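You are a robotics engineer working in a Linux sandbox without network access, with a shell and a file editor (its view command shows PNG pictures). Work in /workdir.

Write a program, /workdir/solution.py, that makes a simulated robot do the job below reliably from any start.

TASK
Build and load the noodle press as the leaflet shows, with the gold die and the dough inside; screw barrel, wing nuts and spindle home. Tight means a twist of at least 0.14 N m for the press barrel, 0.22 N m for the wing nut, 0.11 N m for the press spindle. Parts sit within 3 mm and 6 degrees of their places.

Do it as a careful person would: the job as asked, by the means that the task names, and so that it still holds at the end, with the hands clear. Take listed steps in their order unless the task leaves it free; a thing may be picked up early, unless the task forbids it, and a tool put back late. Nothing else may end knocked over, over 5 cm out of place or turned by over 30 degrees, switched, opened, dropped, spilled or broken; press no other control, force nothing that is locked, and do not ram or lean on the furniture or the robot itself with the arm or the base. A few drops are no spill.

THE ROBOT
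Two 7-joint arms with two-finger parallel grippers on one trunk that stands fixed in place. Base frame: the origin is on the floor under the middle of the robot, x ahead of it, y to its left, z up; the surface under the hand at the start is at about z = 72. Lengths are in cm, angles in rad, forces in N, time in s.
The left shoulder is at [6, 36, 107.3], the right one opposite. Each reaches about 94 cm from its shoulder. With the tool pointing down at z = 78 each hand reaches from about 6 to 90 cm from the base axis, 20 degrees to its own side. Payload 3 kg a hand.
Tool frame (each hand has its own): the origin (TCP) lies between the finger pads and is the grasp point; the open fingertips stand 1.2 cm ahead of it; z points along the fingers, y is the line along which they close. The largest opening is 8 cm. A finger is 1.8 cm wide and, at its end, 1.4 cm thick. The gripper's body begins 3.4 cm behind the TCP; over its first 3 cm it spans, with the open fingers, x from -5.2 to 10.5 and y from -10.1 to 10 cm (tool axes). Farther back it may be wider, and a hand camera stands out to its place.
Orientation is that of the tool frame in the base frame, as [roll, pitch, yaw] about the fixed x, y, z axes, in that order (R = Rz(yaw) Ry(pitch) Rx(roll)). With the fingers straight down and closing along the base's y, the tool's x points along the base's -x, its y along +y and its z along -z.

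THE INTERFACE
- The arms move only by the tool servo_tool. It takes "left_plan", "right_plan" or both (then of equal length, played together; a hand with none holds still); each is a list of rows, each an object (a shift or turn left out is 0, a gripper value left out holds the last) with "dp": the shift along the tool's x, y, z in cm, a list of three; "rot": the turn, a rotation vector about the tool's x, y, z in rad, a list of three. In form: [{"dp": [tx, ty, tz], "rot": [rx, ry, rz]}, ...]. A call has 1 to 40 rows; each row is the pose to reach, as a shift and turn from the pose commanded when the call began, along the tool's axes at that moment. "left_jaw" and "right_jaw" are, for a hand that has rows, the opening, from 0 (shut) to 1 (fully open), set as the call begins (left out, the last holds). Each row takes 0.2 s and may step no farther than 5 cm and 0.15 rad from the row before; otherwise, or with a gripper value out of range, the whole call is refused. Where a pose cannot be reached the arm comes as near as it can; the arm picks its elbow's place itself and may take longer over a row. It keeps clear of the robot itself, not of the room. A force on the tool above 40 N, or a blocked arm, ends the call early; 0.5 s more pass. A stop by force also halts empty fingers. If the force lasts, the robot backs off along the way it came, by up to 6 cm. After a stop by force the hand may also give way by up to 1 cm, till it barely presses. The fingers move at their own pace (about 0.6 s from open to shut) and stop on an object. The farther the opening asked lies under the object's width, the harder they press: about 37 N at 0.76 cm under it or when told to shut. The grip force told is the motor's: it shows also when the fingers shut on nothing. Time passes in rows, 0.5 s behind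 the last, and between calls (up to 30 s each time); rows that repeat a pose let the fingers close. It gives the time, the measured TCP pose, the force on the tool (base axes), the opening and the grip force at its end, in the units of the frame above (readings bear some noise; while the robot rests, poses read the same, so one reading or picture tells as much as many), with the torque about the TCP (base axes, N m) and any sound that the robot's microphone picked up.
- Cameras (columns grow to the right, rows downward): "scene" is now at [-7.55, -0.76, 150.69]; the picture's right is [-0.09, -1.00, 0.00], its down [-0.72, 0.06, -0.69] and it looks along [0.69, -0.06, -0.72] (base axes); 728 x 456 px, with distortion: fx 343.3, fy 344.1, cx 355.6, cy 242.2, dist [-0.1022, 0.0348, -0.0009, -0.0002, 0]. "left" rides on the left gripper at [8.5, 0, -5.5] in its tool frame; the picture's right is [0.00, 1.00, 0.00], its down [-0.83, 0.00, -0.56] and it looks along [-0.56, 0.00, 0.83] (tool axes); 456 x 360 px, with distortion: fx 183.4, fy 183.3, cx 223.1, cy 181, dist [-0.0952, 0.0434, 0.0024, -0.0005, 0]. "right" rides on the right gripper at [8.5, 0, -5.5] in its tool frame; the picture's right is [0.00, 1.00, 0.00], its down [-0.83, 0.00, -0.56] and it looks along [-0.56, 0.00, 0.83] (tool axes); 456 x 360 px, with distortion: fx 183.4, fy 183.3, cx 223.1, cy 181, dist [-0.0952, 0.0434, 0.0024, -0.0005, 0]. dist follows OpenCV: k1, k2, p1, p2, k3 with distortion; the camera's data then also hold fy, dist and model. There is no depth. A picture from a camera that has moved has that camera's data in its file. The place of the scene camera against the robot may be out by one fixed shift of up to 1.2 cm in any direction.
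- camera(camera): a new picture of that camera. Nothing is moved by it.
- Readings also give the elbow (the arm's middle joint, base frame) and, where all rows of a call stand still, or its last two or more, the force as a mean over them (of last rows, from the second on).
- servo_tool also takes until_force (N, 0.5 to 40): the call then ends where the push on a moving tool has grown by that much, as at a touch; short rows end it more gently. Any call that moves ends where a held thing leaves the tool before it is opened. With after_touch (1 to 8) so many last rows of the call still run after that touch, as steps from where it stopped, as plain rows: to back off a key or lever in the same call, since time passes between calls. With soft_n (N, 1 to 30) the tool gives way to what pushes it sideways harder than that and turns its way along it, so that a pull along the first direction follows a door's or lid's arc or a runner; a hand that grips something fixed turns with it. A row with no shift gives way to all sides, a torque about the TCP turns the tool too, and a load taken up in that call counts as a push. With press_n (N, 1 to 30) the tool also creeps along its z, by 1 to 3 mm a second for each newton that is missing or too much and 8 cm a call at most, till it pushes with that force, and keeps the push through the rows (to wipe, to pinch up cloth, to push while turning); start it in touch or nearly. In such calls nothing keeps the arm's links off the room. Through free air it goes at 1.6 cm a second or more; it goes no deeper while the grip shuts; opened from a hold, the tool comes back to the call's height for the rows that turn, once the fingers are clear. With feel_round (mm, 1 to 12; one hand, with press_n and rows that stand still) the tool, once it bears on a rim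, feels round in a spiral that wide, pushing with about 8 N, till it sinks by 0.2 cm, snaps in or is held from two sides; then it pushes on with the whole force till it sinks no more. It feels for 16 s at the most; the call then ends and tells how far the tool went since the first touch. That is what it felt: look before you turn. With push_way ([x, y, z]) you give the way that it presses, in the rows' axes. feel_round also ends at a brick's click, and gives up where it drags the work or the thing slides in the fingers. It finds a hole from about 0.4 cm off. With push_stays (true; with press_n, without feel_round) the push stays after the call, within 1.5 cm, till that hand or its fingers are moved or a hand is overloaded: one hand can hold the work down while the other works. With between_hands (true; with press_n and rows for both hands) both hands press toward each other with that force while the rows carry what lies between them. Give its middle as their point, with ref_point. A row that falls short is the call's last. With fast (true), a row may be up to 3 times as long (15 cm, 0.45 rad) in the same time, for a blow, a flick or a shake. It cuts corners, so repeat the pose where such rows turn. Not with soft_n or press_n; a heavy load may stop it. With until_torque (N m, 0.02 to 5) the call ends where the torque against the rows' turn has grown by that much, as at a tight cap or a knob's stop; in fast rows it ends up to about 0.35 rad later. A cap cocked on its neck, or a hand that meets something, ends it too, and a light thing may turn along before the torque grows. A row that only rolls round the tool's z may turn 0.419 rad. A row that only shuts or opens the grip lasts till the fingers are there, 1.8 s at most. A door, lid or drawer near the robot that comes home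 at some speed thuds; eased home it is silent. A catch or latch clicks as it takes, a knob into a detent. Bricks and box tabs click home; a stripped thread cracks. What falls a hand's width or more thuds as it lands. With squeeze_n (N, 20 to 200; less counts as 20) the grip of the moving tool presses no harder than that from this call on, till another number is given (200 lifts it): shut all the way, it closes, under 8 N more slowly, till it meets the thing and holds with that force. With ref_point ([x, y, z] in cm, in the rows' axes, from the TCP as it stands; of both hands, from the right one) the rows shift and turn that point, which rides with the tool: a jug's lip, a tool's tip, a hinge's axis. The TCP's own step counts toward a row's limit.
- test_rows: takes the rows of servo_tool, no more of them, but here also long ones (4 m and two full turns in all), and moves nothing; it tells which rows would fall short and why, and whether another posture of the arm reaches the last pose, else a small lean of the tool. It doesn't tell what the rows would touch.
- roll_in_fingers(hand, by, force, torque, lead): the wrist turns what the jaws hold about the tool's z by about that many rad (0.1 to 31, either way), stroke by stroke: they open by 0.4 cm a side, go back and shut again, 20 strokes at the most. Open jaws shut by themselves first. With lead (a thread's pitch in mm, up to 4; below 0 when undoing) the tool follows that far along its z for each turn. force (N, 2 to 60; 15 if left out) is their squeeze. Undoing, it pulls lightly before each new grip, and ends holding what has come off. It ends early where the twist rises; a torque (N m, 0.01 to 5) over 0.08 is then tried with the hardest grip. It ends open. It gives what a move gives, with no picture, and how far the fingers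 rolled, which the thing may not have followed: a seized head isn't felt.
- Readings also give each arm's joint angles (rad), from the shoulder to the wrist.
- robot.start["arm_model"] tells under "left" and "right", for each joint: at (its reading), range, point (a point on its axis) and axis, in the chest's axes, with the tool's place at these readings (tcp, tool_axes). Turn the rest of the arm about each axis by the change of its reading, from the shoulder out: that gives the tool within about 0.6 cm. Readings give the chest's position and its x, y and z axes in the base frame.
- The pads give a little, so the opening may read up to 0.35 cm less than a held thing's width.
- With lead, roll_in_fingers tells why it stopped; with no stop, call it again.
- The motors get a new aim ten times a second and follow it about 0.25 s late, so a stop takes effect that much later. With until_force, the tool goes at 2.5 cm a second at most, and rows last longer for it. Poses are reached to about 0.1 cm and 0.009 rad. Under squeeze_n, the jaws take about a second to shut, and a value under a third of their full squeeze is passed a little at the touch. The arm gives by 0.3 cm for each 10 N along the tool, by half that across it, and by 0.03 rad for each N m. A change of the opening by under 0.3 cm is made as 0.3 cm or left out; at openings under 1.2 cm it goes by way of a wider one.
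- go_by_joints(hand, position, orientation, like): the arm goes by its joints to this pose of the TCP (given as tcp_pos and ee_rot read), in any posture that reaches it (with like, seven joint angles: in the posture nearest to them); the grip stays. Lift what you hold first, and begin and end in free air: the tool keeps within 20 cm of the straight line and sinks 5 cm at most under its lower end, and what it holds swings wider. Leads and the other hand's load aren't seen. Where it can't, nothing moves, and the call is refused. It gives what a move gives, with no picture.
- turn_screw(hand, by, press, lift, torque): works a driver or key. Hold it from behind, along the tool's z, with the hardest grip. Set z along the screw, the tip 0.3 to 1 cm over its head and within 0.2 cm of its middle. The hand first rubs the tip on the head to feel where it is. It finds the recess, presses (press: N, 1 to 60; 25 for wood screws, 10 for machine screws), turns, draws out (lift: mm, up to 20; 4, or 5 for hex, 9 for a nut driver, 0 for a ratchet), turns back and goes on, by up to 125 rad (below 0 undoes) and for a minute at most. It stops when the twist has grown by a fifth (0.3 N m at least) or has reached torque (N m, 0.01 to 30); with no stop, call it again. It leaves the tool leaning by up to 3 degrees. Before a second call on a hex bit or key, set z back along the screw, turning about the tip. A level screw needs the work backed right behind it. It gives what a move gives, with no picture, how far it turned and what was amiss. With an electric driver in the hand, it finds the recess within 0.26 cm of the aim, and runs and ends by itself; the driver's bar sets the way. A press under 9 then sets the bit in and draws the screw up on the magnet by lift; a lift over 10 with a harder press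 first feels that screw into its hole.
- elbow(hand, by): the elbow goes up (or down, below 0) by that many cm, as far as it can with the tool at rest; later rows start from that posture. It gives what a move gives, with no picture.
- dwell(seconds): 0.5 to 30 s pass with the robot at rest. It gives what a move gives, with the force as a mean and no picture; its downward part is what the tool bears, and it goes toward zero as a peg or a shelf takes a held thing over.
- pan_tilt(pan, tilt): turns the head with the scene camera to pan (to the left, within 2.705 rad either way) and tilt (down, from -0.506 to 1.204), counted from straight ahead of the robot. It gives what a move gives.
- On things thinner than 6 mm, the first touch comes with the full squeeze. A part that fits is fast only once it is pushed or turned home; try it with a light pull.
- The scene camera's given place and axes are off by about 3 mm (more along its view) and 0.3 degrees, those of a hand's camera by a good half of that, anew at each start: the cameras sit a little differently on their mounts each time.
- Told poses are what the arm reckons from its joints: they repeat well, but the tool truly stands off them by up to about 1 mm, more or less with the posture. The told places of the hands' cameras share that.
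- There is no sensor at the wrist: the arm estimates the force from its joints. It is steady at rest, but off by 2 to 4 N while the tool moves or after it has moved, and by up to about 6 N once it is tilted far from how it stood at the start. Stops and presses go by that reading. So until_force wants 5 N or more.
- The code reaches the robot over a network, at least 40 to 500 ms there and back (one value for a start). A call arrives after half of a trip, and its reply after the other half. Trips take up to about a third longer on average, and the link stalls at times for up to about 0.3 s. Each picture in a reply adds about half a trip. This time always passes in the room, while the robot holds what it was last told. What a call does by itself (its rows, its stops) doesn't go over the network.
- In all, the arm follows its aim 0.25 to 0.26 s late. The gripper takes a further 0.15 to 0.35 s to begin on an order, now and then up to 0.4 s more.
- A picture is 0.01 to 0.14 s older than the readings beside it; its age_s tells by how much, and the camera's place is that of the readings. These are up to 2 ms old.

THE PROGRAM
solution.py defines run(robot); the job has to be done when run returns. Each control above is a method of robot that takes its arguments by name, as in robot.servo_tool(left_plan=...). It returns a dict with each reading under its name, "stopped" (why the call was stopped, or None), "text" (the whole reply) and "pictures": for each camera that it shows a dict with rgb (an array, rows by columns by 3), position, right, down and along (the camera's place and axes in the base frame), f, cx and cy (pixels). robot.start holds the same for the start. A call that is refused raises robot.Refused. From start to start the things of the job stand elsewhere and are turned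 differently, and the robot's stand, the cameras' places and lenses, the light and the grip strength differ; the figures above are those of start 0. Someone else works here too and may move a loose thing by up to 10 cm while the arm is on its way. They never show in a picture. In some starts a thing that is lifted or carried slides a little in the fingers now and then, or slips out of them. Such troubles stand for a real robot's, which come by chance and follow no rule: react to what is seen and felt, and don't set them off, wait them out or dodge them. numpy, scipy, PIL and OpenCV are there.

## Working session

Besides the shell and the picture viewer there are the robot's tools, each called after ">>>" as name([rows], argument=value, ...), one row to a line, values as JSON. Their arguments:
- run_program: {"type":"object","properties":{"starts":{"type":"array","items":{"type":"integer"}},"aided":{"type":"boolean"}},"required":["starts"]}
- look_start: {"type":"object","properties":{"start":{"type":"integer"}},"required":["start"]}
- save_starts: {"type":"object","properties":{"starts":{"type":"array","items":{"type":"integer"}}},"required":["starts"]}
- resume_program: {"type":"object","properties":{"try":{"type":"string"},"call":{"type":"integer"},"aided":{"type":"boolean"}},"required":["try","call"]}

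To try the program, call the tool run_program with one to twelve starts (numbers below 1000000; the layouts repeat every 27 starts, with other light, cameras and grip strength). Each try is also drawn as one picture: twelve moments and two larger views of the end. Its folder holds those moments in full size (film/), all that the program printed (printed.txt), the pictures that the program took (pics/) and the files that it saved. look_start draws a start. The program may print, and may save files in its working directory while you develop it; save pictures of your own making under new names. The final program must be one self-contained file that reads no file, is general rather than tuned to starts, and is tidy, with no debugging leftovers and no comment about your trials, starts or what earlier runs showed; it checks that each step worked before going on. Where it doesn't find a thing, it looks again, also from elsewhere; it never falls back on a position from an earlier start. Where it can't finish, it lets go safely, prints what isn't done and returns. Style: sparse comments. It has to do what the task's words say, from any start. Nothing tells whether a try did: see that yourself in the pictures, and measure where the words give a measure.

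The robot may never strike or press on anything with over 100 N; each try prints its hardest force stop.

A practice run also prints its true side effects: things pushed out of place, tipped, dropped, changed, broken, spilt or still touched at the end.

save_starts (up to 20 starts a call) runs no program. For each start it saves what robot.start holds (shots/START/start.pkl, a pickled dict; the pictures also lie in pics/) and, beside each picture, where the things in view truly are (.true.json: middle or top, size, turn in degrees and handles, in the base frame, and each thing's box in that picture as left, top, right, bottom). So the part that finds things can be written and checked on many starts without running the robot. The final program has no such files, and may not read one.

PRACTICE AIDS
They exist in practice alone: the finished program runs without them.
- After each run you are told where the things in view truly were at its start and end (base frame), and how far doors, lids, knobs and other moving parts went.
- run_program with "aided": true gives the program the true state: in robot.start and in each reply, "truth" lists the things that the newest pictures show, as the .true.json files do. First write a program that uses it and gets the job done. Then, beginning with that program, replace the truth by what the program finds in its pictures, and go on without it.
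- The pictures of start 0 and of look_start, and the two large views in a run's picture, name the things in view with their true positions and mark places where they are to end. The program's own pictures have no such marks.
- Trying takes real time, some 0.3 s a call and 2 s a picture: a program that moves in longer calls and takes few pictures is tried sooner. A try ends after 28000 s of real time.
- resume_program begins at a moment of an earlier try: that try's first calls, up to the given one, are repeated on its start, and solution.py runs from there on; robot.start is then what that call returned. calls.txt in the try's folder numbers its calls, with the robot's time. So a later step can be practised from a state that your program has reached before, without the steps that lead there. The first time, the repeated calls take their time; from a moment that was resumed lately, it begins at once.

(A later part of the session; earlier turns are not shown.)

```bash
        result = fit(self.stand, views, [t for t in world if t is not self.stand], [slack, slack, 0.06, 0, 0, slack / 10],
                     (1.2 * slack, 0.6 * slack, 0.15, 0.06, 0.0))
        note('stand', 'stand', result.share, result.thing, result.sight)
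        motion = shifted(result.thing.T, (self.stand.p - result.thing.p) * Z) @ inv(self.stand.T)
        for thing in (self.stand, *self.built):
            thing.T = motion @ thing.T
        return result.share

    def follow_load(self, hand, view):
        """Corrects how the part sits in the fingers, and tells how well it is seen there."""
        slides = [sign * step for sign in (-1, 1) for step in np.diag([0.6, 0, 0.6, 0, 0.15, 0])[[0, 2, 4]]]
        result = best_fit(hand.held, slides, [view], [], [0.25, 0.04, 0.1, 0.005, 0.03, 0.05], hand.T[:3, :3])
        note('held', hand.load.kind, result.share, result.thing, result.sight, (inv(hand.T) @ result.thing.T - hand.load.T)[:3, 3], rating(result.thing, [view], []))
        hand.load.T = inv(hand.T) @ result.thing.T
        return rating(result.thing, [view], [])


E
cat > src/75_handling.py <<'E'
# ---------------------------------------------------------------- taking and putting down

LIGHT_GRIP, FIRM_GRIP, FULL_GRIP = 20, 28, 200
AWKWARD = 16
# Heights above the seat: where the part first meets it, under which the part counts as in, and how deep it is led.
# feel: how wide to feel round where it catches, in mm
Descent = namedtuple('Descent', 'rim entered deepest feel')


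def adapted(move, before, part):
    """The move for the part as it really lies, or None if it has to be planned again."""
    axis = 2 if part.kind in ROUND else slice(0, 3)
    choices = before @ spin(np.array([0, np.pi]))
    before = min(choices, key=lambda T: np.abs(T[:3, axis] - part.T[:3, axis]).max())
    if move.grasp.cost > 9 or np.abs(before[:3, axis] - part.T[:3, axis]).max() > 0.06 or norm(before[:3, 3] - part.p) > 0.5:
        return None
    change = rotvec(part.T @ inv(before)) * Z if part.kind not in ROUND else swing(before[:3, 2], part.T[:3, 2]) * Z
    return move._replace(grasp=move.grasp._replace(T=pose(part.p, turn(change)) @ pose(-before[:3, 3]) @ move.grasp.T))


def take(cell, part, plan, depth=0):
    """Plans a move, checks it from near by and lifts the part. Returns the move, or None if nothing was lifted."""
    move = plan()
    if clear_way(cell, part, move, depth):
        return None
    for attempt in range(4):
        before, seen_from = part.T, move.grasp
        if not cell.inspect(part, seen_from):
            return None
        move = adapted(move, before, part) or plan()
        if move is None:
            return None
        if attempt or move.grasp.hand == seen_from.hand:
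            note('move', part.kind, move.cost, part, move.grasp.hand, move.grasp.hold, move.place is not None and move.place[:3, 3])
            grip(cell, part, move.grasp)
            return move


def grip(cell, part, grasp):
    hand = cell.hands[grasp.hand]
    hand.go(shifted(grasp.T, 5 * Z), grasp.opening)
    on_floor = tip_room(grasp.T, (grasp.opening, grasp.hold.width), cell.obstacles()) < 0.15
    for force in (6, 8, 10):
        hand.touch_down(shifted(grasp.T, -0.25 * on_floor * Z), force, 0.45)
        if hand.p[2] < grasp.T[2, 3] + 0.4:
            break
    else:
        raise Trouble(f'the fingers did not get down beside the {part.kind}')
    if part.kind == 'dough':
        hand.set_jaw(grasp.hold.width + 0.55, squeeze_n=LIGHT_GRIP)
        hand.set_jaw(grasp.hold.width)
    else:
        hand.set_jaw(0, squeeze_n=LIGHT_GRIP if part.kind == 'cup' else FULL_GRIP)
    note('grip', part.kind, hand.opening, None, hand.reading('grasp_force'), hand.p - grasp.T[:3, 3])
    if abs(hand.opening - grasp.hold.width) > 0.6:
        hand.set_jaw(max(grasp.opening, hand.opening + 0.5))
        raise Trouble(f'the fingers did not close on the {part.kind} as planned')
    in_hand = inv(hand.T) @ grasp.T @ grasp.in_hand
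    in_hand[1, 3] = grasp.in_hand[1, 3]
    hand.load, hand.grasp = Thing(part.kind, in_hand), grasp
    cell.loose.remove(part)
    hand.line(shifted(hand.T, 4.5 * Z), 1.5)
    hand.check_hold()
    if part.kind == 'dough' and not still_holds(cell, hand):
        raise Trouble('the dough slipped out of the fingers')


def still_holds(cell, hand):
    return hand.feels_load() and (hand.load.kind != 'dough' or cell.follow_load(hand, hand.look()) > LEAST_SCORE['dough'])


def release(hand, opening):
    """Lets go, withdraws upward and returns the part as it was left."""
    part = hand.held
    hand.set_jaw(opening)
    hand.load = None
    hand.rise(5)
    return part


def put_down(cell, hand, place):
    kind, resting = hand.load.kind, place @ hand.grasp.in_hand
    if kind == 'spindle' and resting[2, 2] > 0.9:
        return stand_in_block(cell, hand, resting)
    place = shifted(place, max(0, resting[2, 3] - (place @ hand.load.T)[2, 3]) * Z * (kind == 'dough'))
    hand.go(shifted(place, 2 * Z))
    for force in (5.5, 7.5):
        hand.touch_down(shifted(place, (0 if kind == 'dough' else -0.3) * Z), force, 0.3)
        if hand.p[2] < place[2, 3] + 0.3:
            break
    part = laid_flat(release(hand, hand.grasp.opening), cell.obstacles())
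    part.T[2, 3] -= footing(part, cell.obstacles())[0] * (kind in BARS)
    cell.loose.append(part)
    return part


def upright_at(T, p):
    return pose(p, turn(swing(T[:3, 2], Z)) @ T[:3, :3])


def stand_in_block(cell, hand, resting):
    block = cell.known('block')
    for _ in range(3):
        hand.go(shifted(upright_at(resting, block.p + 3.3 * Z) @ inv(hand.load.T), 4.6 * Z))
        view = hand.look()
        cell.follow_load(hand, view)
        result = fit(block, [view], [*cell.obstacles(block), hand.held], [0.2, 0.2, 0.06, 0, 0, 0.01])
        note('block', 'block', result.share, result.thing, result.sight)
        block.T[:2, 3] = result.thing.p[:2]
        seat = upright_at(resting, block.p + 3.3 * Z)
        if lower(hand, seat, Descent(2.6, 1.6, 0.0, 7)):
            release(hand, hand.grasp.opening)
            cell.loose.append(Thing('spindle', seat))
            return cell.loose[-1]
    raise Trouble('the spindle did not go into its block')


def lower(hand, seat, descent):
    """Lowers the held part into its seat, feeling round where it catches. True if it went in."""
    goal = seat @ inv(hand.load.T)
    hand.settle(shifted(goal, (descent.rim + 0.4) * Z))
    for attempt in range(4):
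        hand.touch_down(shifted(goal, descent.deepest * Z), 6 + attempt, 0.2 if hand.p[2] - goal[2, 3] < 4 else 0.4)
        hand.check_hold()
        note('lower', hand.load.kind, hand.p[2] - goal[2, 3], hand.held, hand.reading('contact_force'))
        if hand.p[2] - goal[2, 3] < descent.entered:
            return True
        if descent.feel:
            found = hand.feel_round(descent.feel)
            hand.check_hold()
            note('felt', hand.load.kind, hand.p[2] - goal[2, 3], hand.held, hand.p - goal[:3, 3], hand.reading('contact_force'))
            if not found and attempt:
                break
            if found and hand.p[2] - goal[2, 3] < descent.entered + 0.25:
                return True
            goal[:2, 3] = hand.p[:2] if found else goal[:2, 3]
    return False


def bring(cell, kind, stud):
    """Gets a part into a hand, held so that it can be seated."""
    part, moves = None, 0
    for _ in range(9):
        targets = seats(kind, cell.stand, stud)
        if part not in cell.loose:
            part = nearest_loose(cell, kind, targets[0, :3, 3])
        hands = seating_hands(kind, targets, cell.obstacles(part))
        move = take(cell, part, lambda: plan_step(part, cell.obstacles(part), hands, targets, leeway=10 * moves))
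        if move and move.place is None:
            return cell.hands[move.grasp.hand]
        if move:
            part, moves = put_down(cell, cell.hands[move.grasp.hand], move.place), moves + 1
    raise Trouble(f'the {kind} could not be taken the right way')


def nearest_loose(cell, kind, point):
    if not any(t.kind == kind for t in cell.loose):
        cell.mirages = []
        cell.survey()
    if not any(t.kind == kind for t in cell.loose):
        raise Trouble(f'the {kind} was not found')
    return min((t for t in cell.loose if t.kind == kind), key=lambda t: norm(t.p - point))


def ease(part, world):
    """The cost of the best grasp there is."""
    return min([g.cost for g in any_grasps(part, world)[:1]] + [99])


def move_aside(cell, part, keep_free=(), depth=0):
    """Puts the part down where it is easy to take once the press is built."""
    future = [*finished_press(cell.stand), *keep_free]
    hands = seating_hands(part.kind, seats(part.kind, cell.stand, np.sign((inv(cell.stand.T) @ part.T)[0, 3]) * POST
                                           * (part.kind == 'nut')), cell.fixed + [cell.stand])
    for _ in range(5):
        move = take(cell, part, lambda: plan_step(part, cell.obstacles(part), hands, None, future), depth)
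        if move:
            put_down(cell, cell.hands[move.grasp.hand], move.place)
        if move or part not in cell.loose:
            return
    raise Trouble(f'the {part.kind} could not be moved aside')


def lies_on(upper, part):
    hull = carry(part.T, part.shape.hull)
    above = np.c_[hull[hull[:, 2] > part.p[2]] + 0.7 * Z, np.zeros((hull[:, 2] > part.p[2]).sum())]
    return upper.p[2] > part.p[2] and clearance(above[None], [upper])[0] < 0


def clear_way(cell, part, move, depth):
    """Moves what hinders the taking of the part: another part, or the stand while it is bare. True if it did so."""
    world = cell.obstacles(part)
    near = [t for t in cell.loose if t is not part and t.kind != 'ribbon die'
            and norm(t.p - part.p) < t.shape.radius + part.shape.radius + 8]
    blocker = next((t for t in near if lies_on(t, part)), None)
    if not blocker and move and move.grasp.cost < AWKWARD:
        return False
    if not blocker and depth < 2:
        now = ease(part, world)
        gains = [now - ease(part, [t for t in world if t is not other]) for other in near]
        if max(gains, default=0) > 8:
            blocker = near[np.argmax(gains)]
        elif now >= AWKWARD and not cell.built and make_room(cell, part, depth):
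            return True
    if blocker and depth < 2:
        move_aside(cell, blocker, [Thing('elbow room', pose(part.p))], depth + 1)
        return True
    if move is None:
        raise Trouble(f'there is no way to take the {part.kind}')
    return False


def make_room(cell, part=None, depth=0):
    """Slides the stand to a better place, or first moves a part that is in its way. True if it did either."""
    world = cell.obstacles()
    move = plan_shift(cell.stand, cell.home, world, part)
    beside = [t for t in cell.loose if t is not part and t.kind != 'ribbon die'
              and clearance(np.r_[t.p, t.shape.radius][None], [cell.stand]) < 3]
    for other in beside if depth < 2 and (move is None or move.cost > AWKWARD) else ():
        freed = plan_shift(cell.stand, cell.home, [t for t in world if t is not other], part)
        if freed and freed.cost < (move.cost - 6 if move else np.inf):
            move_aside(cell, other, [Thing('stand', freed.place @ freed.grasp.in_hand)], depth + 1)
            return True
    if move:
        shift_stand(cell, move)
    return move is not None


def shift_stand(cell, move):
    hand = cell.hands[move.grasp.hand]
    hand.go(shifted(move.grasp.T, 6 * Z), move.grasp.opening)
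    cell.follow_stand([hand.look()], cell.obstacles())
    start = cell.stand.T @ inv(move.grasp.in_hand)
    hand.settle(shifted(start, 5 * Z), 0.1)
    for force in (8, 10):
        hand.touch_down(start, force, 0.45)
        if hand.p[2] < start[2, 3] + 0.5:
            break
    else:
        raise Trouble('the fingers did not get down beside the post')
    hand.set_jaw(0, squeeze_n=FULL_GRIP)
    hand.line(shifted(start, 1.2 * Z), 0.4)
    hand.line(shifted(move.place, 1.2 * Z), 0.5)
    hand.line(shifted(hand.T, (start[2, 3] - hand.p[2]) * Z), 0.3)
    note('shift', 'stand', hand.opening, None, hand.reading('contact_force'), hand.p - move.place[:3, 3], move.place[:3, 3] - start[:3, 3])
    cell.stand.T = move.place @ move.grasp.in_hand
    hand.set_jaw(move.grasp.opening + 1)
    hand.rise(6)
    cell.follow_stand(cell.look_at(cell.stand.p + 6 * Z, 2, [hand.name]), cell.obstacles(), 1.5)


def prepare(cell):
    """Fetches the parts that the built press would shut in, and brings the stand into reach of the hands."""
    if not cell.stand:
        cell.survey()
    for _ in range(12):
        bare = [*cell.fixed, cell.stand]
        shut_in = next((t for t in cell.loose if t.kind != 'ribbon die'
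                        and clearance(np.r_[t.p, t.shape.radius + 10][None], [cell.stand]) < 3
                        and ease(t, bare + finished_press(cell.stand) * (t.kind not in ('cup', 'bridge')))
                        > max(AWKWARD - 4, ease(t, cell.fixed) + 6)), None)
        if shut_in:
            move_aside(cell, shut_in)
        elif stand_strain(cell.stand) < 3 and norm(cell.stand.p - cell.home) < 4.7 or not make_room(cell):
            return


E
cat > src/80_steps.py <<'E'
# ---------------------------------------------------------------- the steps of the leaflet

DESCENTS = {
    'cup': Descent(0.4, 0.6, -0.3, 0), 'bridge': Descent(11.7, 0.6, -0.3, 3), 'die': Descent(0.6, 0.35, 0.1, 3),
    'barrel': Descent(1.1, 0.9, 0.2, 0), 'dough': Descent(4.8, 4.2, 3.8, 0), 'piston': Descent(1.6, 0.9, 0.25, 0),
    'yoke': Descent(2.7, 0.5, -0.3, 3), 'nut': Descent(1.5, 1.1, 0.4, 5), 'spindle': Descent(1.5, 1.1, 0.0, 4)}


def sweep(hand, p, opening, world):
    """The widest range of yaws in which the hand can turn about the vertical through p, from its anticlockwise end."""
    side = SIDES[hand.name]
    yaws = np.sort(np.arctan2(p[1] + 36 * side, p[0] - 6) - side * np.linspace(*ROLL_RANGE, 108))[::-1]
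    cost = strain(hand.name, tool(p, yaws), opening, world)
    runs = [list(run) for free, run in itertools.groupby(range(len(yaws)), lambda i: cost[i] < cost.min() + 14) if free]
    if not runs:
        raise Trouble('the hand cannot turn over the press')
    longest = max(runs, key=len)
    return yaws[longest[0]], yaws[longest[-1]]


def choose_seat(cell, hand, stud):
    kind = hand.load.kind
    targets = seats(kind, cell.stand, stud)
    T = targets @ inv(hand.load.T)
    cost = seat_strain(hand.name, hand.load.T, hand.grasp.hold.width, targets, cell.obstacles())
    roll = posture(hand.name, T)[1]
    if kind in ('nut', 'spindle'):
        cost += 3 * SIDES[hand.name] * roll
    else:
        cost += 0.5 * np.abs(roll - hand.roll)
    if not np.isfinite(cost.min()):
        raise Trouble(f'the {kind} cannot be brought to its place')
    return cost.argmin()


def seat(cell, hand, stud):
    """Carries the held part over its place, measures both there and lowers it. Returns the pose of the seat."""
    kind, choice = hand.load.kind, choose_seat(cell, hand, stud)
    descent = DESCENTS[kind]

    def goal():
        return seats(kind, cell.stand, stud)[choice] @ inv(hand.load.T)

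    for attempt in range(4):
        expected = goal()
        hand.go(shifted(expected, (descent.rim + 2) * Z))
        view = hand.look()
        if cell.follow_load(hand, view) < LEAST_SCORE[kind] / 2:
            raise Trouble(f'the {kind} is not in the fingers as it was taken')
        cell.follow_stand([view], [*cell.obstacles(), hand.held])
        if (attempt or norm((goal() - expected)[:3, 3]) < 0.35) and lower(hand, goal() @ hand.load.T, descent):
            return goal() @ hand.load.T
    raise Trouble(f'the {kind} did not go into its place')


def twirl(hand, angle, pace, jaw=None, at=None, **options):
    """Turns the hand clockwise about its own axis, once the fingers have moved and it stands at the point."""
    waits = 2 * (jaw is not None or at is not None)
    angles = np.r_[np.zeros(waits), np.linspace(0, angle, int(np.ceil(abs(angle) / pace)) + 1)[1:]]
    shift = np.zeros(3) if at is None else carry(inv(hand.T), at[None])[0]
    return hand.send([shift] * len(angles), np.outer(angles, Z), jaw, **options) if len(angles) else None


def wind_back(hand, point, yaw, opening):
    twirl(hand, hand.yaw - yaw, 0.4, opening, point)
    hand.settle(tool(point, yaw), 0.13)


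def resists(hand, twist, squeeze):
    """Grips and turns on in small steps; true once the part stands against this twist."""
    hand.set_jaw(0, squeeze_n=squeeze)
    for _ in range(6):
        twirl(hand, 0.03, 0.1)
        note('more', 'screw', hand.twist, None, hand.opening, hand.reading('grasp_force'))
        if hand.twist > twist:
            return True
    return False


def screw_barrel(cell, hand, barrel):
    centre = barrel.p + 2.9 * Z
    first, last = sweep(hand, centre, 5.0, cell.obstacles(barrel))
    note('sweep', 'barrel', first, None, last)
    for stroke in range(int(34 / (first - last))):
        near_home = stroke * (first - last) > 20 or stroke * (first - last) > 12 and hand.twist > 0.1
        wind_back(hand, centre, first, 5.0)
        if near_home and resists(hand, 0.3, FIRM_GRIP):
            return True
        twirl(hand, hand.yaw - last, 0.3, 0, squeeze_n=FIRM_GRIP)
        note('stroke', 'barrel', stroke, None, hand.twist, hand.opening, hand.reading('contact_force'))
    return False


def screw_nut(cell, hand, nut):
    """One turn by the wings' tips starts the thread; then the half-open fingers drive the wings like a fork."""
    first, last = sweep(hand, nut.p + 0.3 * Z, 4.7, cell.obstacles(nut))
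    note('sweep', 'nut', first, None, last, hand.yaw)
    twirl(hand, hand.yaw - last - (first - 1.22 - last) % np.pi, 0.4, press_n=4, squeeze_n=LIGHT_GRIP)
    for stroke in range(18):
        centre = nut.p + max(0.45, 1.15 - 0.06 * stroke) * Z
        twirl(hand, hand.yaw - first, 0.4, 4.7, centre)
        stopped = twirl(hand, np.pi, 0.4, 1.9, centre, until_torque=0.8)
        note('stroke', 'nut', stroke, None, hand.twist, hand.opening, hand.reading('grasp_force'), stopped, hand.p - nut.p, hand.reading('contact_force'))
        if stopped or hand.reading('grasp_force') > 5 or hand.twist > 0.25:
            if resists(hand, 0.35, LIGHT_GRIP):
                return True
            first = hand.yaw + np.pi + 0.35
    return False


def screw_spindle(cell, hand, spindle):
    first, last = sweep(hand, spindle.p + 2.8 * Z, 5.2, cell.obstacles(spindle))
    note('sweep', 'spindle', first, None, last, hand.yaw)
    stroke = (first - last) // (np.pi / 3) * np.pi / 3
    twirl(hand, (hand.yaw - last) // (np.pi / 3) * np.pi / 3, 0.3, press_n=4, squeeze_n=LIGHT_GRIP)
    end = hand.yaw
    top = end + (first - end) // (np.pi / 3) * np.pi / 3
    for stroke in range(16):
        wind_back(hand, np.r_[spindle.p[:2], hand.p[2]], top, 5.2)
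        hand.set_jaw(0)
        stopped = twirl(hand, top - end, 0.25, press_n=3, until_torque=0.5)
        hand.look()
        note('stroke', 'spindle', stroke, spindle, hand.twist, hand.opening, hand.yaw, stopped, hand.p - spindle.p, hand.reading('contact_force'))
        if (stopped or hand.twist > 0.15 or hand.opening > 4.1) and resists(hand, 0.22, LIGHT_GRIP):
            return True
    return False


SCREWS = {'barrel': screw_barrel, 'nut': screw_nut, 'spindle': screw_spindle}
STEPS = [('cup', 0), ('bridge', 0), ('die', 0), ('barrel', 0), ('dough', 0), ('piston', 0), ('yoke', 0),
         ('nut', POST), ('nut', -POST), ('spindle', 0)]


def sits_right(cell, part, view):
    cell.follow_stand([view], cell.obstacles())
    world = [t for t in cell.obstacles(part) if part.kind not in ('dough', 'piston') or t.kind != 'barrel']
    result = fit(part, [view], world, [0.3, 0.3, 0.2, 0.05, 0.05, 0.02])
    note('seated', part.kind, result.share, result.thing, result.thing.p - part.p, result.sight, rating(result.thing, [view], []))
    return True


def install(cell, kind, stud):
    hand = bring(cell, kind, stud)
    part = Thing(kind, seat(cell, hand, stud))
    hand.load = None
    cell.built.append(part)
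    tight = kind not in SCREWS or SCREWS[kind](cell, hand, part)
    hand.set_jaw(min(hand.grasp.hold.width + 1.0, hand.grasp.hold.opening))
    hand.rise(6)
    if not (sits_right(cell, part, hand.look()) and tight):
        cell.built.remove(part)
        cell.look_for(hand, part)
        raise Trouble(f'the {kind} is not home')


def set_aside(cell, hand):
    grasp = hand.grasp
    taken = Thing(hand.load.kind, grasp.T @ grasp.in_hand)
    move = plan_move(taken, cell.obstacles(), [grasp], standing(taken))
    put_down(cell, hand, move.place if move else grasp.T)


def recover(cell, thoroughly):
    """Leaves the hands empty and in free air, and finds out where things are now."""
    for hand in cell.hands.values():
        if hand.load and still_holds(cell, hand):
            set_aside(cell, hand)
        elif hand.load:
            part, hand.load = hand.held, None
            hand.set_jaw(hand.grasp.opening)
            hand.rise(np.clip(part.p[2] + 9 - hand.p[2], 3, 9) if part.p[2] < 85 else 2)
            cell.look_for(hand, part)
        elif not hand.parked:
            hand.rise(np.clip(98 - hand.p[2], 0, 5))
    if thoroughly:
        cell.survey()


def persist(cell, name, action):
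    """Tries a step until it works; false if it will not."""
    for attempt in range(7):
        try:
            if attempt:
                recover(cell, attempt in (3, 5))
            action()
            return True
        except (Trouble, cell.robot.Refused) as trouble:
            print(f'{name}: {trouble}')
    return False


def withdraw(cell):
    for hand in cell.hands.values():
        try:
            if hand.load:
                hand.touch_down(shifted(hand.T, (TABLE + 1.5 - hand.p[2]) * Z), 8, 0.5)
                release(hand, hand.grasp.opening)
            if not hand.parked:
                hand.park()
        except (Trouble, cell.robot.Refused) as trouble:
            print(f'the {hand.name} hand could not withdraw: {trouble}')


def run(robot):
    cell = Cell(robot)
    to_do = list(STEPS)
    if persist(cell, 'preparation', lambda: prepare(cell)) or cell.stand:
        while to_do and persist(cell, to_do[0][0], lambda: install(cell, *to_do[0])):
            to_do.pop(0)
    withdraw(cell)
    print('Not done: ' + ', '.join(kind for kind, _ in to_do) if to_do else 'The press is built and loaded.')
E
python3 - <<'E'
def sub(path,a,b):
    s=open(path).read(); assert s.count(a)==1,(path,a,s.count(a)); open(path,'w').write(s.replace(a,b))
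sub('/workdir/src/20_shapes.py',"    'pads': Shape(","    'elbow room': Shape([disc(6, -2, 2)], spacing=3),\n    'pads': Shape(")
E
cat > tmp/dry.py <<'E'
# kinematic dry run of the whole logic on true layouts
import sys,time,traceback
exec(open('/workdir/tmp/data.py').read())
np.set_printoptions(precision=1,suppress=True,linewidth=200)
OUT=[]
def fmt(T): return '(%.0f,%.0f)'%(T[0,3],T[1,3])
def note(tag,kind,value,thing=None,*more):
    if tag=='move': OUT.append('%s%s:%s%.0f%s'%(kind,fmt(thing.T),more[0][0],value,'' if more[2] is False else '>(%.0f,%.0f)'%tuple(more[2][:2])))
    if tag=='shift': OUT.append('SHIFT%s'%more[-1][:2])
    if tag=='sweep': OUT.append('[%.1f]'%(value-more[0]))
class Refused(Exception): pass
class Fake:
    Refused=Refused
    def __init__(s):
        s.T={'left':tool([57.5,18.6,104.2],0.),'right':tool([55,-26,104.3],0.)}; s.o={'left':8,'right':8}; s.t=0; s.roll={h:posture(h,s.T[h])[1] for h in s.T}; s.start=s.reply(); s.tw=0
    def reply(s):
        r=dict(stopped=None,time=s.t)
        for h,T in s.T.items():
            r.update({h+'_tcp_pos':T[:3,3].copy(),h+'_ee_rot':Rotation.from_matrix(T[:3,:3]).as_euler('xyz'),h+'_opening':s.o[h],h+'_grasp_force':20,h+'_contact_force':[0,0,0],h+'_ft_torque':[0,0,1.0],h+'_joint angles':[0]*6+[float(posture(h,T)[1])]})
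        return r
    def servo_tool(s,**k):
        for h in s.T:
            if h+'_plan' in k:
                rows=k[h+'_plan']; assert 1<=len(rows)<=40,len(rows)
                P=pose([r['dp'] for r in rows],turn(np.array([r['rot'] for r in rows]))); Q=np.concatenate([np.eye(4)[None],P]); d=inv(Q[:-1])@Q[1:]
                w=rotvec(d); only=(norm(d[:,:3,3])<1e-6)&(norm(w[:,:2])<1e-6)
                if (norm(d[:,:3,3])>5).any() or (norm(w)>np.where(only,0.419,0.15)).any(): OUT.append('REFUSED %.2f %.2f'%(norm(d[:,:3,3]).max(),norm(w).max()))
                sp=posture(h,s.T[h]@P)[0].min()
                if sp<-0.6: OUT.append('reach%.1f'%sp)
                s.T[h]=s.T[h]@P[-1]; s.t+=0.8+0.2*len(rows)
                if h+'_jaw' in k: s.o[h]=8*k[h+'_jaw'] or WIDTH[0]
        return s.reply()
WIDTH=[1]
_grip=grip
def grip(cell,part,grasp): WIDTH[0]=grasp.hold.width; return _grip(cell,part,grasp)
Hand.look=lambda s:None
Cell.locate=lambda s,part,views,within:(part,1)
Cell.follow_stand=lambda *a:1
Cell.follow_load=lambda *a:1
sits_right=lambda *a:True
fit=lambda t,*a,**k:Fit(t,1,100)
def survey(s):
    if s.stand: raise SystemError('survey')
    s.overview_=[h.go(aimed(np.array([*LOOKOUTS[h.name][-1][:2],105]),0,.33),8) for h in sorted(s.hands.values(),key=lambda h:h.name)]
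    s.fixed=[t for t in W if t.kind in FIXED[:4]]; s.stand=[t for t in W if t.kind=='stand'][0]; s.home=s.stand.p.copy(); s.loose=[t for t in W if t.kind not in FIXED]; C[0]=s
Cell.survey=survey
_print=print
def print(*a): OUT.append('!!'+' '.join(map(str,a)))
C=[None]
def layout(s):
    L=[]
    for f in glob.glob(f'/workdir/shots/{s}/pics/000_*.true.json'):
        T=json.load(open(f)); L.append(dict(truth=T['things'] if isinstance(T,dict) else T))
    for f in glob.glob(f'/workdir/runs/03[012]_start{s+27}/log.pkl'): L+=pickle.load(open(f,'rb'))[:8]
    L=all_truth(L); exec(open('/workdir/tmp/truthcell.py').read(),globals())
    return from_truth(L)
if __name__=='__main__':
  for s in (map(int,sys.argv[1:]) if sys.argv[1:] else range(27)):
    W=layout(s); OUT.clear(); t0=time.time(); r=Fake()
    try: run(r)
    except Exception as e: OUT.append('EXC '+traceback.format_exc()[-500:] if not isinstance(e,SystemError) else 'needs survey')
    _print(s,'y0 %.0f'%C[0].home[1],'off',(C[0].stand.p-C[0].home)[:2],'%.0fs cpu %.0fs'%(r.t,time.time()-t0),' '.join(OUT),flush=True)
E
(python3 tmp/dry.py 0 2 4 6 8 10 12 14 16 18 20 22 24 26 > tmp/p1.txt 2>&1 &) ; timeout 560 python3 tmp/dry.py 1 3 5 7 9 11 13 15 17 19 21 23 25 > tmp/p2.txt 2>&1; sleep 10; cat tmp/p1.txt tmp/p2.txt
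```

```text
0 y0 2 off [-1.3 -2. ] 517s cpu 9s die(87,12):l9>(66,21) SHIFT[-2. -2.] cup(61,2):r1 bridge(82,24):l0 die(66,21):l1 barrel(66,-31):r1>(66,-26) barrel(66,-26):r2 [2.3] dough(86,-14):r4>(75,-21) dough(75,-21):r0 piston(75,-12):r3>(72,-15) piston(72,-15):r2 yoke(73,24):l0 reach-3.4 nut(65,14):r15>(64,13) nut(64,14):r0 [5.2] nut(56,16):l20>(66,6) nut(67,6):l0 [5.2] spindle(88,-30):r10>(74,-24) spindle(74,-24):r4>(82,-24) spindle(82,-24):r0 [5.3] !!The press is built and loaded.
2 y0 -3 off [-1.9  3.7] 502s cpu 21s yoke(80,18):l4>(63,-15) SHIFT[-4.  4.] nut(87,-9):r16>(63,-32) cup(85,-35):r4 bridge(64,15):r4 die(64,14):r1 barrel(74,-32):r2 [2.3] dough(57,-30):r1>(67,-28) dough(67,-28):r0 piston(57,-16):r2>(70,-19) piston(70,-19):r2 yoke(63,-15):r0 nut(63,-1):r2>(61,-0) nut(60,-0):r13>(60,1) nut(60,1):r0 [5.2] nut(63,-32):r14>(65,-13) nut(65,-13):l0 [5.3] reach-1.1 spindle(91,-16):r15>(82,-29) spindle(82,-29):r0 [5.3] !!The press is built and loaded.
4 y0 -8 off [-1.4  1. ] 142s cpu 13s SHIFT[-0. -4.] barrel(89,-12):r13>(66,-20) SHIFT[-2.  5.] nut(87,-4):r24>(61,6) cup(71,-41):r1>(66,-36) cup(66,-36):r1 !!bridge: there is no way to take the bridge !!bridge: there is no way to take the bridge !!bridge: there is no way to take the bridge needs survey
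6 y0 -3 off [0. 0.] 457s cpu 6s cup(67,-18):r1 bridge(82,18):l0 die(69,12):r4 barrel(76,-18):r2 [2.3] dough(65,-39):r0 piston(75,-30):r2 yoke(64,16):l4>(62,-7) yoke(62,-7):r0 nut(64,6):r4>(62,6) nut(62,6):r17>(61,6) nut(62,6):r0 [5.3] nut(59,-36):r20>(60,-19) nut(60,-19):l0 [5.3] spindle(86,-24):r9>(74,-27) spindle(75,-29):r4>(82,-29) spindle(82,-29):r0 [5.2] !!The press is built and loaded.
8 y0 2 off [-1.2 -4. ] 500s cpu 14s SHIFT[ 0. -4.] SHIFT[-2. -0.] cup(70,-26):r1 bridge(82,24):l0 die(73,22):l1 reach-0.8 barrel(61,-25):r2 [2.3] dough(85,-36):r3 piston(62,-12):r2 reach-0.8 yoke(90,14):l34>(64,16) yoke(64,14):r0 nut(75,-16):r24>(65,-5) nut(65,-5):r0 [5.3] nut(70,1):r15>(62,1) nut(62,2):l0 [5.3] spindle(85,-15):r15>(73,-24) spindle(75,-26):r4>(82,-24) spindle(82,-24):r0 [5.2] !!The press is built and loaded.
10 y0 -3 off [0. 0.] 489s cpu 6s cup(61,-29):r1 bridge(82,18):l0 die(68,-0):r3 barrel(90,-33):r5>(76,-20) barrel(76,-20):r2 [2.3] dough(61,-10):r0 piston(69,-34):r2 yoke(69,17):l3>(62,-7) yoke(62,-7):r0 nut(64,6):r9>(62,-16) nut(62,-16):r16>(66,-7) nut(67,-7):r0 [5.3] nut(59,-36):r7>(61,-28) nut(60,-28):l13>(62,-17) nut(62,-17):l0 [5.3] spindle(76,-30):r7>(73,-29) spindle(74,-29):r4>(82,-29) spindle(82,-29):r0 [5.2] !!The press is built and loaded.
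12 y0 -13 off [0. 0.] 460s cpu 5s cup(57,-14):r1>(64,-12) cup(64,-12):r1 bridge(82,8):l17>(64,-21) bridge(66,-23):r0 die(63,-1):r1 barrel(75,-53):r2 [2.3] dough(60,-28):r0 piston(79,-29):r2 yoke(69,8):r8 nut(68,-15):r12>(63,-28) nut(62,-27):r16>(61,-28) nut(62,-28):r0 [5.2] nut(59,-6):l15>(60,-6) nut(60,-6):r0 [5.3] spindle(85,-50):r4>(76,-42) spindle(76,-42):r4>(82,-39) spindle(82,-39):r0 [5.3] !!The press is built and loaded.
14 y0 -3 off [0. 0.] 481s cpu 6s cup(58,-36):r2>(63,-29) cup(63,-29):r1 bridge(82,18):l0 die(63,7):r1 barrel(71,-25):r2 [2.3] dough(74,-32):r0 piston(63,-21):r2 yoke(73,18):l1>(63,9) yoke(63,9):r0 nut(67,-0):l9>(62,0) nut(62,-0):r15>(63,0) nut(63,-0):r0 [5.3] nut(56,-11):l19>(59,-12) nut(60,-12):l0 [5.3] spindle(91,-36):r16>(67,-30) spindle(66,-32):r4>(82,-29) spindle(82,-29):r0 [5.2] !!The press is built and loaded.
16 y0 -8 off [0. 0.] 451s cpu 5s cup(65,-38):r1 bridge(82,14):l9>(63,-4) bridge(63,-4):r0 die(64,9):r1 barrel(80,-39):r2 [2.3] dough(68,-16):r0 piston(75,-33):r2 yoke(73,14):l1>(62,5) yoke(62,5):r0 nut(69,-23):r17>(68,-19) nut(68,-20):r0 [5.3] nut(69,7):r16>(62,9) nut(62,9):r0 [5.2] spindle(89,-43):r8>(67,-34) spindle(67,-34):r4>(82,-34) spindle(82,-34):r0 [5.3] !!The press is built and loaded.
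18 y0 -3 off [0. 0.] 463s cpu 3s cup(68,-30):r1 bridge(82,18):l0 die(64,1):r1 barrel(86,-21):r2>(75,-23) barrel(75,-23):r2 [2.3] dough(66,-23):r0 piston(87,-36):r3>(75,-26) piston(75,-26):r2 yoke(73,18):l1>(62,10) yoke(62,10):r0 nut(68,9):r15>(62,11) nut(62,11):r0 [5.3] nut(56,-22):r6>(61,-25) nut(60,-25):l13>(62,-17) nut(62,-17):l0 [5.3] spindle(76,-34):r4>(82,-29) spindle(82,-29):r0 [5.2] !!The press is built and loaded.
20 y0 -3 off [0. 0.] 508s cpu 7s cup(82,-37):r1>(74,-31) cup(74,-31):r1 bridge(82,18):l0 yoke(63,14):r7>(74,-27) die(64,14):r1 barrel(56,-6):r1>(63,-3) barrel(63,-3):r2 [2.3] dough(64,-10):r0 piston(89,-23):r7>(68,-16) piston(68,-16):r2 yoke(76,-25):r1 nut(70,-22):r19>(66,-7) nut(67,-7):r0 [5.3] nut(76,12):l20>(70,18) nut(70,19):r16>(66,16) nut(67,16):l0 [5.3] spindle(62,-32):r1>(64,-32) spindle(64,-32):r4>(82,-29) spindle(82,-29):r0 [5.2] !!The press is built and loaded.
22 y0 2 off [-1.3 -2. ] 812s cpu 16s SHIFT[-2. -2.] nut(69,8):r14>(61,11) cup(79,-32):r1>(72,-26) cup(72,-26):r1 bridge(82,24):l0 die(63,16):r1 barrel(70,-18):r2 [2.3] dough(59,-12):r0 piston(61,-28):r2 yoke(64,23):l2 nut(66,-8):r10>(65,-17) nut(64,-17):r16>(65,-4) nut(65,-4):r0 [5.2] nut(60,11):l16>(65,5) nut(65,5):l0 [5.2] spindle(88,-26):r5>(72,-17) spindle(72,-17):r1>(70,-17) spindle(72,-17):r1>(70,-17) spindle(72,-17):r1>(70,-17) spindle(72,-17):r1>(70,-17) spindle(72,-17):r1>(70,-17) spindle(72,-17):r1>(70,-17) spindle(72,-17):r1>(70,-17) spindle(72,-17):r1>(70,-17) !!spindle: the spindle could not be taken the right way spindle(72,-17):r1>(70,-17) spindle(72,-17):r1>(70,-17) spindle(72,-17):r1>(70,-17) spindle(72,-17):r1>(70,-17) spindle(72,-17):r1>(70,-17) spindle(72,-17):r1>(70,-17) spindle(72,-17):r1>(70,-17) spindle(72,-17):r1>(70,-17) spindle(72,-17):r1>(70,-17) !!spindle: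 the spindle could not be taken the right way spindle(72,-17):r1>(70,-17) spindle(72,-17):r1>(70,-17) spindle(72,-17):r1>(70,-17) spindle(72,-17):r1>(70,-17) spindle(72,-17):r1>(70,-17) spindle(72,-17):r1>(70,-17) spindle(72,-17):r1>(70,-17) spindle(72,-17):r1>(70,-17) spindle(72,-17):r1>(70,-17) !!spindle: the spindle could not be taken the right way needs survey
24 y0 -8 off [-1.1 -1.9] 306s cpu 12s SHIFT[-2. -2.] nut(86,-8):r22>(64,3) cup(65,-39):r1 bridge(82,14):l19>(64,-12) bridge(64,-12):r1 die(70,11):l3>(64,-2) die(64,-2):r1 barrel(73,-26):r2 [2.3] dough(61,-8):r0 piston(71,-40):r2 yoke(63,11):r0 !!nut: no free way for the hand !!nut: no free way for the hand !!nut: no free way for the hand needs survey
26 y0 -8 off [-0. -4.] 545s cpu 9s SHIFT[-0. -4.] dough(88,-11):r8>(67,-12) cup(58,-40):r1 bridge(82,14):l11>(62,-24) bridge(62,-24):r0 die(66,8):r1 barrel(87,-39):r3>(74,-36) barrel(74,-36):r2 [2.3] dough(67,-12):r0 piston(57,-2):r1>(61,-2) piston(60,-2):r2 yoke(73,14):l2>(63,-11) yoke(63,-11):r0 nut(68,0):l28>(66,1) nut(67,1):r0 [5.3] nut(59,4):l15>(63,1) nut(63,1):r0 [5.3] spindle(76,-48):r1>(68,-37) spindle(68,-37):r4>(82,-34) spindle(82,-34):r0 [5.3] !!The press is built and loaded.
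1 y0 -3 off [-1.  -2.9] 567s cpu 14s SHIFT[-2. -3.] nut(89,6):l24>(63,2) reach-1.3 reach-2.8 cup(59,-30):r1 bridge(82,18):l7>(63,-20) bridge(63,-20):r0 die(67,6):r1 barrel(87,-36):r3>(75,-25) barrel(75,-25):r2 [2.3] dough(56,-14):r0 piston(59,-8):r2 yoke(64,18):l2>(68,9) yoke(68,9):r0 nut(68,-8):r7>(61,-6) reach-1.9 nut(61,-6):l15>(60,-6) nut(60,-6):r0 [5.2] nut(63,1):l14>(64,0) nut(64,0):r0 [5.2] spindle(72,-33):r1>(71,-30) spindle(71,-31):r4>(82,-29) spindle(82,-29):r0 [5.3] !!The press is built and loaded.
3 y0 -3 off [0. 0.] 468s cpu 6s cup(68,-26):r1 bridge(82,18):l0 die(65,16):r7 barrel(56,-27):r1>(63,-28) barrel(63,-28):r2 [2.3] dough(85,-39):r4 piston(61,-36):r1>(62,-31) piston(62,-31):r2 yoke(67,14):r8>(62,6) yoke(63,9):r0 nut(68,-11):r12>(64,-22) nut(63,-22):r16>(61,-22) nut(62,-22):r0 [5.3] nut(62,-4):r7>(62,3) nut(62,3):r15>(61,3) nut(62,3):l0 [5.3] spindle(61,-12):r4>(82,-29) spindle(82,-29):r0 [5.2] !!The press is built and loaded.
5 y0 -8 off [-0. -5.] 551s cpu 12s SHIFT[-0. -5.] cup(89,-13):r12>(74,-33) cup(74,-33):r1 bridge(82,14):l15>(64,-17) bridge(64,-17):r0 die(87,14):l6>(73,2) die(74,2):r2 barrel(60,-1):r2 [2.3] dough(61,-11):r0 piston(69,-24):r2 yoke(63,10):r4>(60,4) yoke(60,4):r0 nut(67,-0):r9>(64,-1) nut(64,-2):l15>(64,-2) nut(64,-2):r0 [5.3] nut(76,15):l6>(62,11) nut(62,11):r15>(61,11) nut(62,11):r0 [5.3] reach-1.6 spindle(85,-45):r6>(82,-34) spindle(82,-34):r0 [5.3] !!The press is built and loaded.
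7 y0 -8 off [-0.9 -3.9] 515s cpu 15s SHIFT[-2. -4.] nut(90,-9):r26>(60,-14) cup(64,-41):r1>(64,-36) cup(64,-36):r1 bridge(82,14):l16>(64,-21) bridge(64,-21):r0 die(63,-4):r1 barrel(85,-24):r6 [2.3] dough(58,-31):r0 piston(57,-20):r1>(60,-20) piston(60,-20):r2 yoke(65,4):r0 nut(61,-14):l23>(60,-14) nut(60,-14):r0 [5.3] nut(56,8):l19>(63,2) nut(64,2):r0 [5.3] spindle(76,-37):r1>(63,-36) spindle(63,-36):r5>(82,-34) spindle(82,-34):r0 [5.2] !!The press is built and loaded.
9 y0 -3 off [0. 0.] 449s cpu 5s cup(60,-10):r1 bridge(83,17):l8 die(69,12):r4 barrel(89,-34):r5>(76,-22) barrel(76,-22):r2 [2.3] dough(58,-31):r0 piston(68,-14):r2 yoke(65,16):r2 nut(72,-31):r2>(68,-32) nut(68,-32):r14>(68,-32) nut(68,-32):r0 [5.3] nut(71,18):l5>(62,16) nut(62,16):l17>(65,4) nut(65,4):l0 [5.3] spindle(80,-38):r1>(74,-29) spindle(74,-29):r4>(82,-29) spindle(82,-29):r0 [5.2] !!The press is built and loaded.
11 y0 -3 off [-2.1 -2.7] 516s cpu 8s SHIFT[-4. -3.] die(87,4):l12>(66,-10) barrel(89,-15):r10>(64,-17) cup(71,-30):r1 bridge(82,18):l0 die(66,-10):r1 barrel(64,-17):r2 [2.3] dough(58,-23):r0 piston(76,-21):r2 yoke(73,18):l2 nut(82,-20):r13>(62,-19) nut(62,-19):l14>(61,-19) nut(62,-19):r0 [5.2] nut(69,11):r19>(62,14) nut(62,14):r0 [5.3] spindle(69,-23):r1>(62,-23) spindle(62,-23):r5>(82,-29) spindle(82,-29):r0 [5.2] !!The press is built and loaded.
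13 y0 -3 off [0. 0.] 502s cpu 7s cup(73,-34):r1 bridge(80,17):l18>(65,-0) bridge(64,-0):r0 die(89,15):l11>(62,-12) die(62,-12):r1 barrel(63,-40):r2 [2.3] dough(81,-34):r0 piston(66,-15):r2 yoke(66,18):l1>(63,9) yoke(63,9):r0 nut(76,-24):r5>(75,-28) nut(75,-28):r15>(74,-28) nut(75,-28):r0 [5.3] nut(64,-5):l15>(60,-5) nut(60,-6):l0 [5.3] spindle(62,-27):r0>(64,-27) spindle(64,-28):r4>(82,-29) spindle(82,-29):r0 [5.2] !!The press is built and loaded.
15 y0 -3 off [-2.2  1.8] 502s cpu 12s SHIFT[-4.  2.] spindle(88,-9):r13>(73,-26) cup(69,-37):r1>(67,-31) cup(67,-31):r1 bridge(82,18):l0 yoke(66,12):l7>(63,-14) die(64,14):r1 barrel(84,-22):r5 [2.3] dough(72,-20):r0 piston(84,-42):r3 yoke(63,-16):r0 nut(65,6):r5>(62,7) nut(62,7):r17>(61,7) nut(62,7):r0 [5.3] nut(78,-32):r6>(63,-28) nut(63,-28):l13>(60,-13) nut(60,-13):l0 [5.2] reach-1.0 spindle(75,-25):r4>(82,-29) spindle(82,-29):r0 [5.3] !!The press is built and loaded.
17 y0 -8 off [0. 0.] 448s cpu 4s cup(64,-31):r1 bridge(82,14):l14>(66,-1) bridge(66,-1):r0 die(66,3):r1 barrel(69,-40):r2 [2.3] dough(61,-16):r0 piston(76,-27):r2 yoke(64,11):r2 nut(68,-9):l15>(64,-18) nut(64,-18):r0 [5.3] nut(77,-32):r5>(74,-33) nut(74,-33):r15>(73,-33) nut(73,-33):r0 [5.2] spindle(86,-29):r9>(70,-30) spindle(70,-33):r4>(82,-34) spindle(82,-34):r0 [5.3] !!The press is built and loaded.
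19 y0 -3 off [-1.1  0.9] 478s cpu 16s SHIFT[-2.  1.] nut(87,-12):r20>(69,-33) cup(82,-24):r1 bridge(82,18):l0 die(67,-1):r5 barrel(80,-39):r2 [2.3] dough(70,-43):r0 piston(65,-8):r2 yoke(73,18):l0 reach-0.9 nut(68,-32):r15>(73,-22) nut(73,-22):r0 [5.2] reach-1.4 nut(90,12):l25>(78,19) nut(79,19):l17>(64,1) nut(64,1):l0 [5.2] spindle(63,-17):r1>(64,-17) spindle(64,-17):r4>(82,-29) spindle(82,-29):r0 [5.3] !!The press is built and loaded.
21 y0 -3 off [ 0. -5.] 557s cpu 21s cup(79,-18):r1>(76,-25) SHIFT[ 0. -5.] spindle(87,-7):r13>(64,-0) cup(76,-25):r1 bridge(82,18):l19>(63,-26) bridge(63,-26):r0 die(66,13):r3 barrel(66,-7):r2 [2.3] dough(67,-14):r0 piston(89,-33):r6>(75,-31) piston(75,-31):r2 yoke(73,18):l8>(66,13) yoke(66,13):r0 nut(63,-15):r5>(62,-23) nut(62,-23):r16>(61,-24) nut(62,-23):r0 [5.2] nut(64,8):l8>(64,12) nut(64,11):r15>(64,13) nut(64,13):r0 [5.2] spindle(64,-0):r4>(82,-29) spindle(82,-29):r0 [5.2] !!The press is built and loaded.
23 y0 -3 off [0. 0.] 62s cpu 1s cup(67,-17):r1 bridge(80,17):l0 needs survey
25 y0 -3 off [0. 0.] 494s cpu 5s cup(62,-28):r1 bridge(82,18):l0 die(65,16):r6 barrel(72,-28):r2 [2.3] dough(72,-39):r13>(73,-32) dough(73,-32):r0 piston(88,-36):r3>(75,-31) piston(75,-31):r2 yoke(63,19):l8>(62,-5) yoke(63,-7):r0 nut(73,-16):r15>(66,-7) nut(67,-7):r0 [5.3] nut(64,6):r4>(62,6) nut(62,6):r16>(61,6) nut(62,6):l0 [5.3] spindle(82,-16):r1>(77,-20) spindle(77,-17):r4>(82,-29) spindle(82,-29):r0 [5.2] !!The press is built and loaded.
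```

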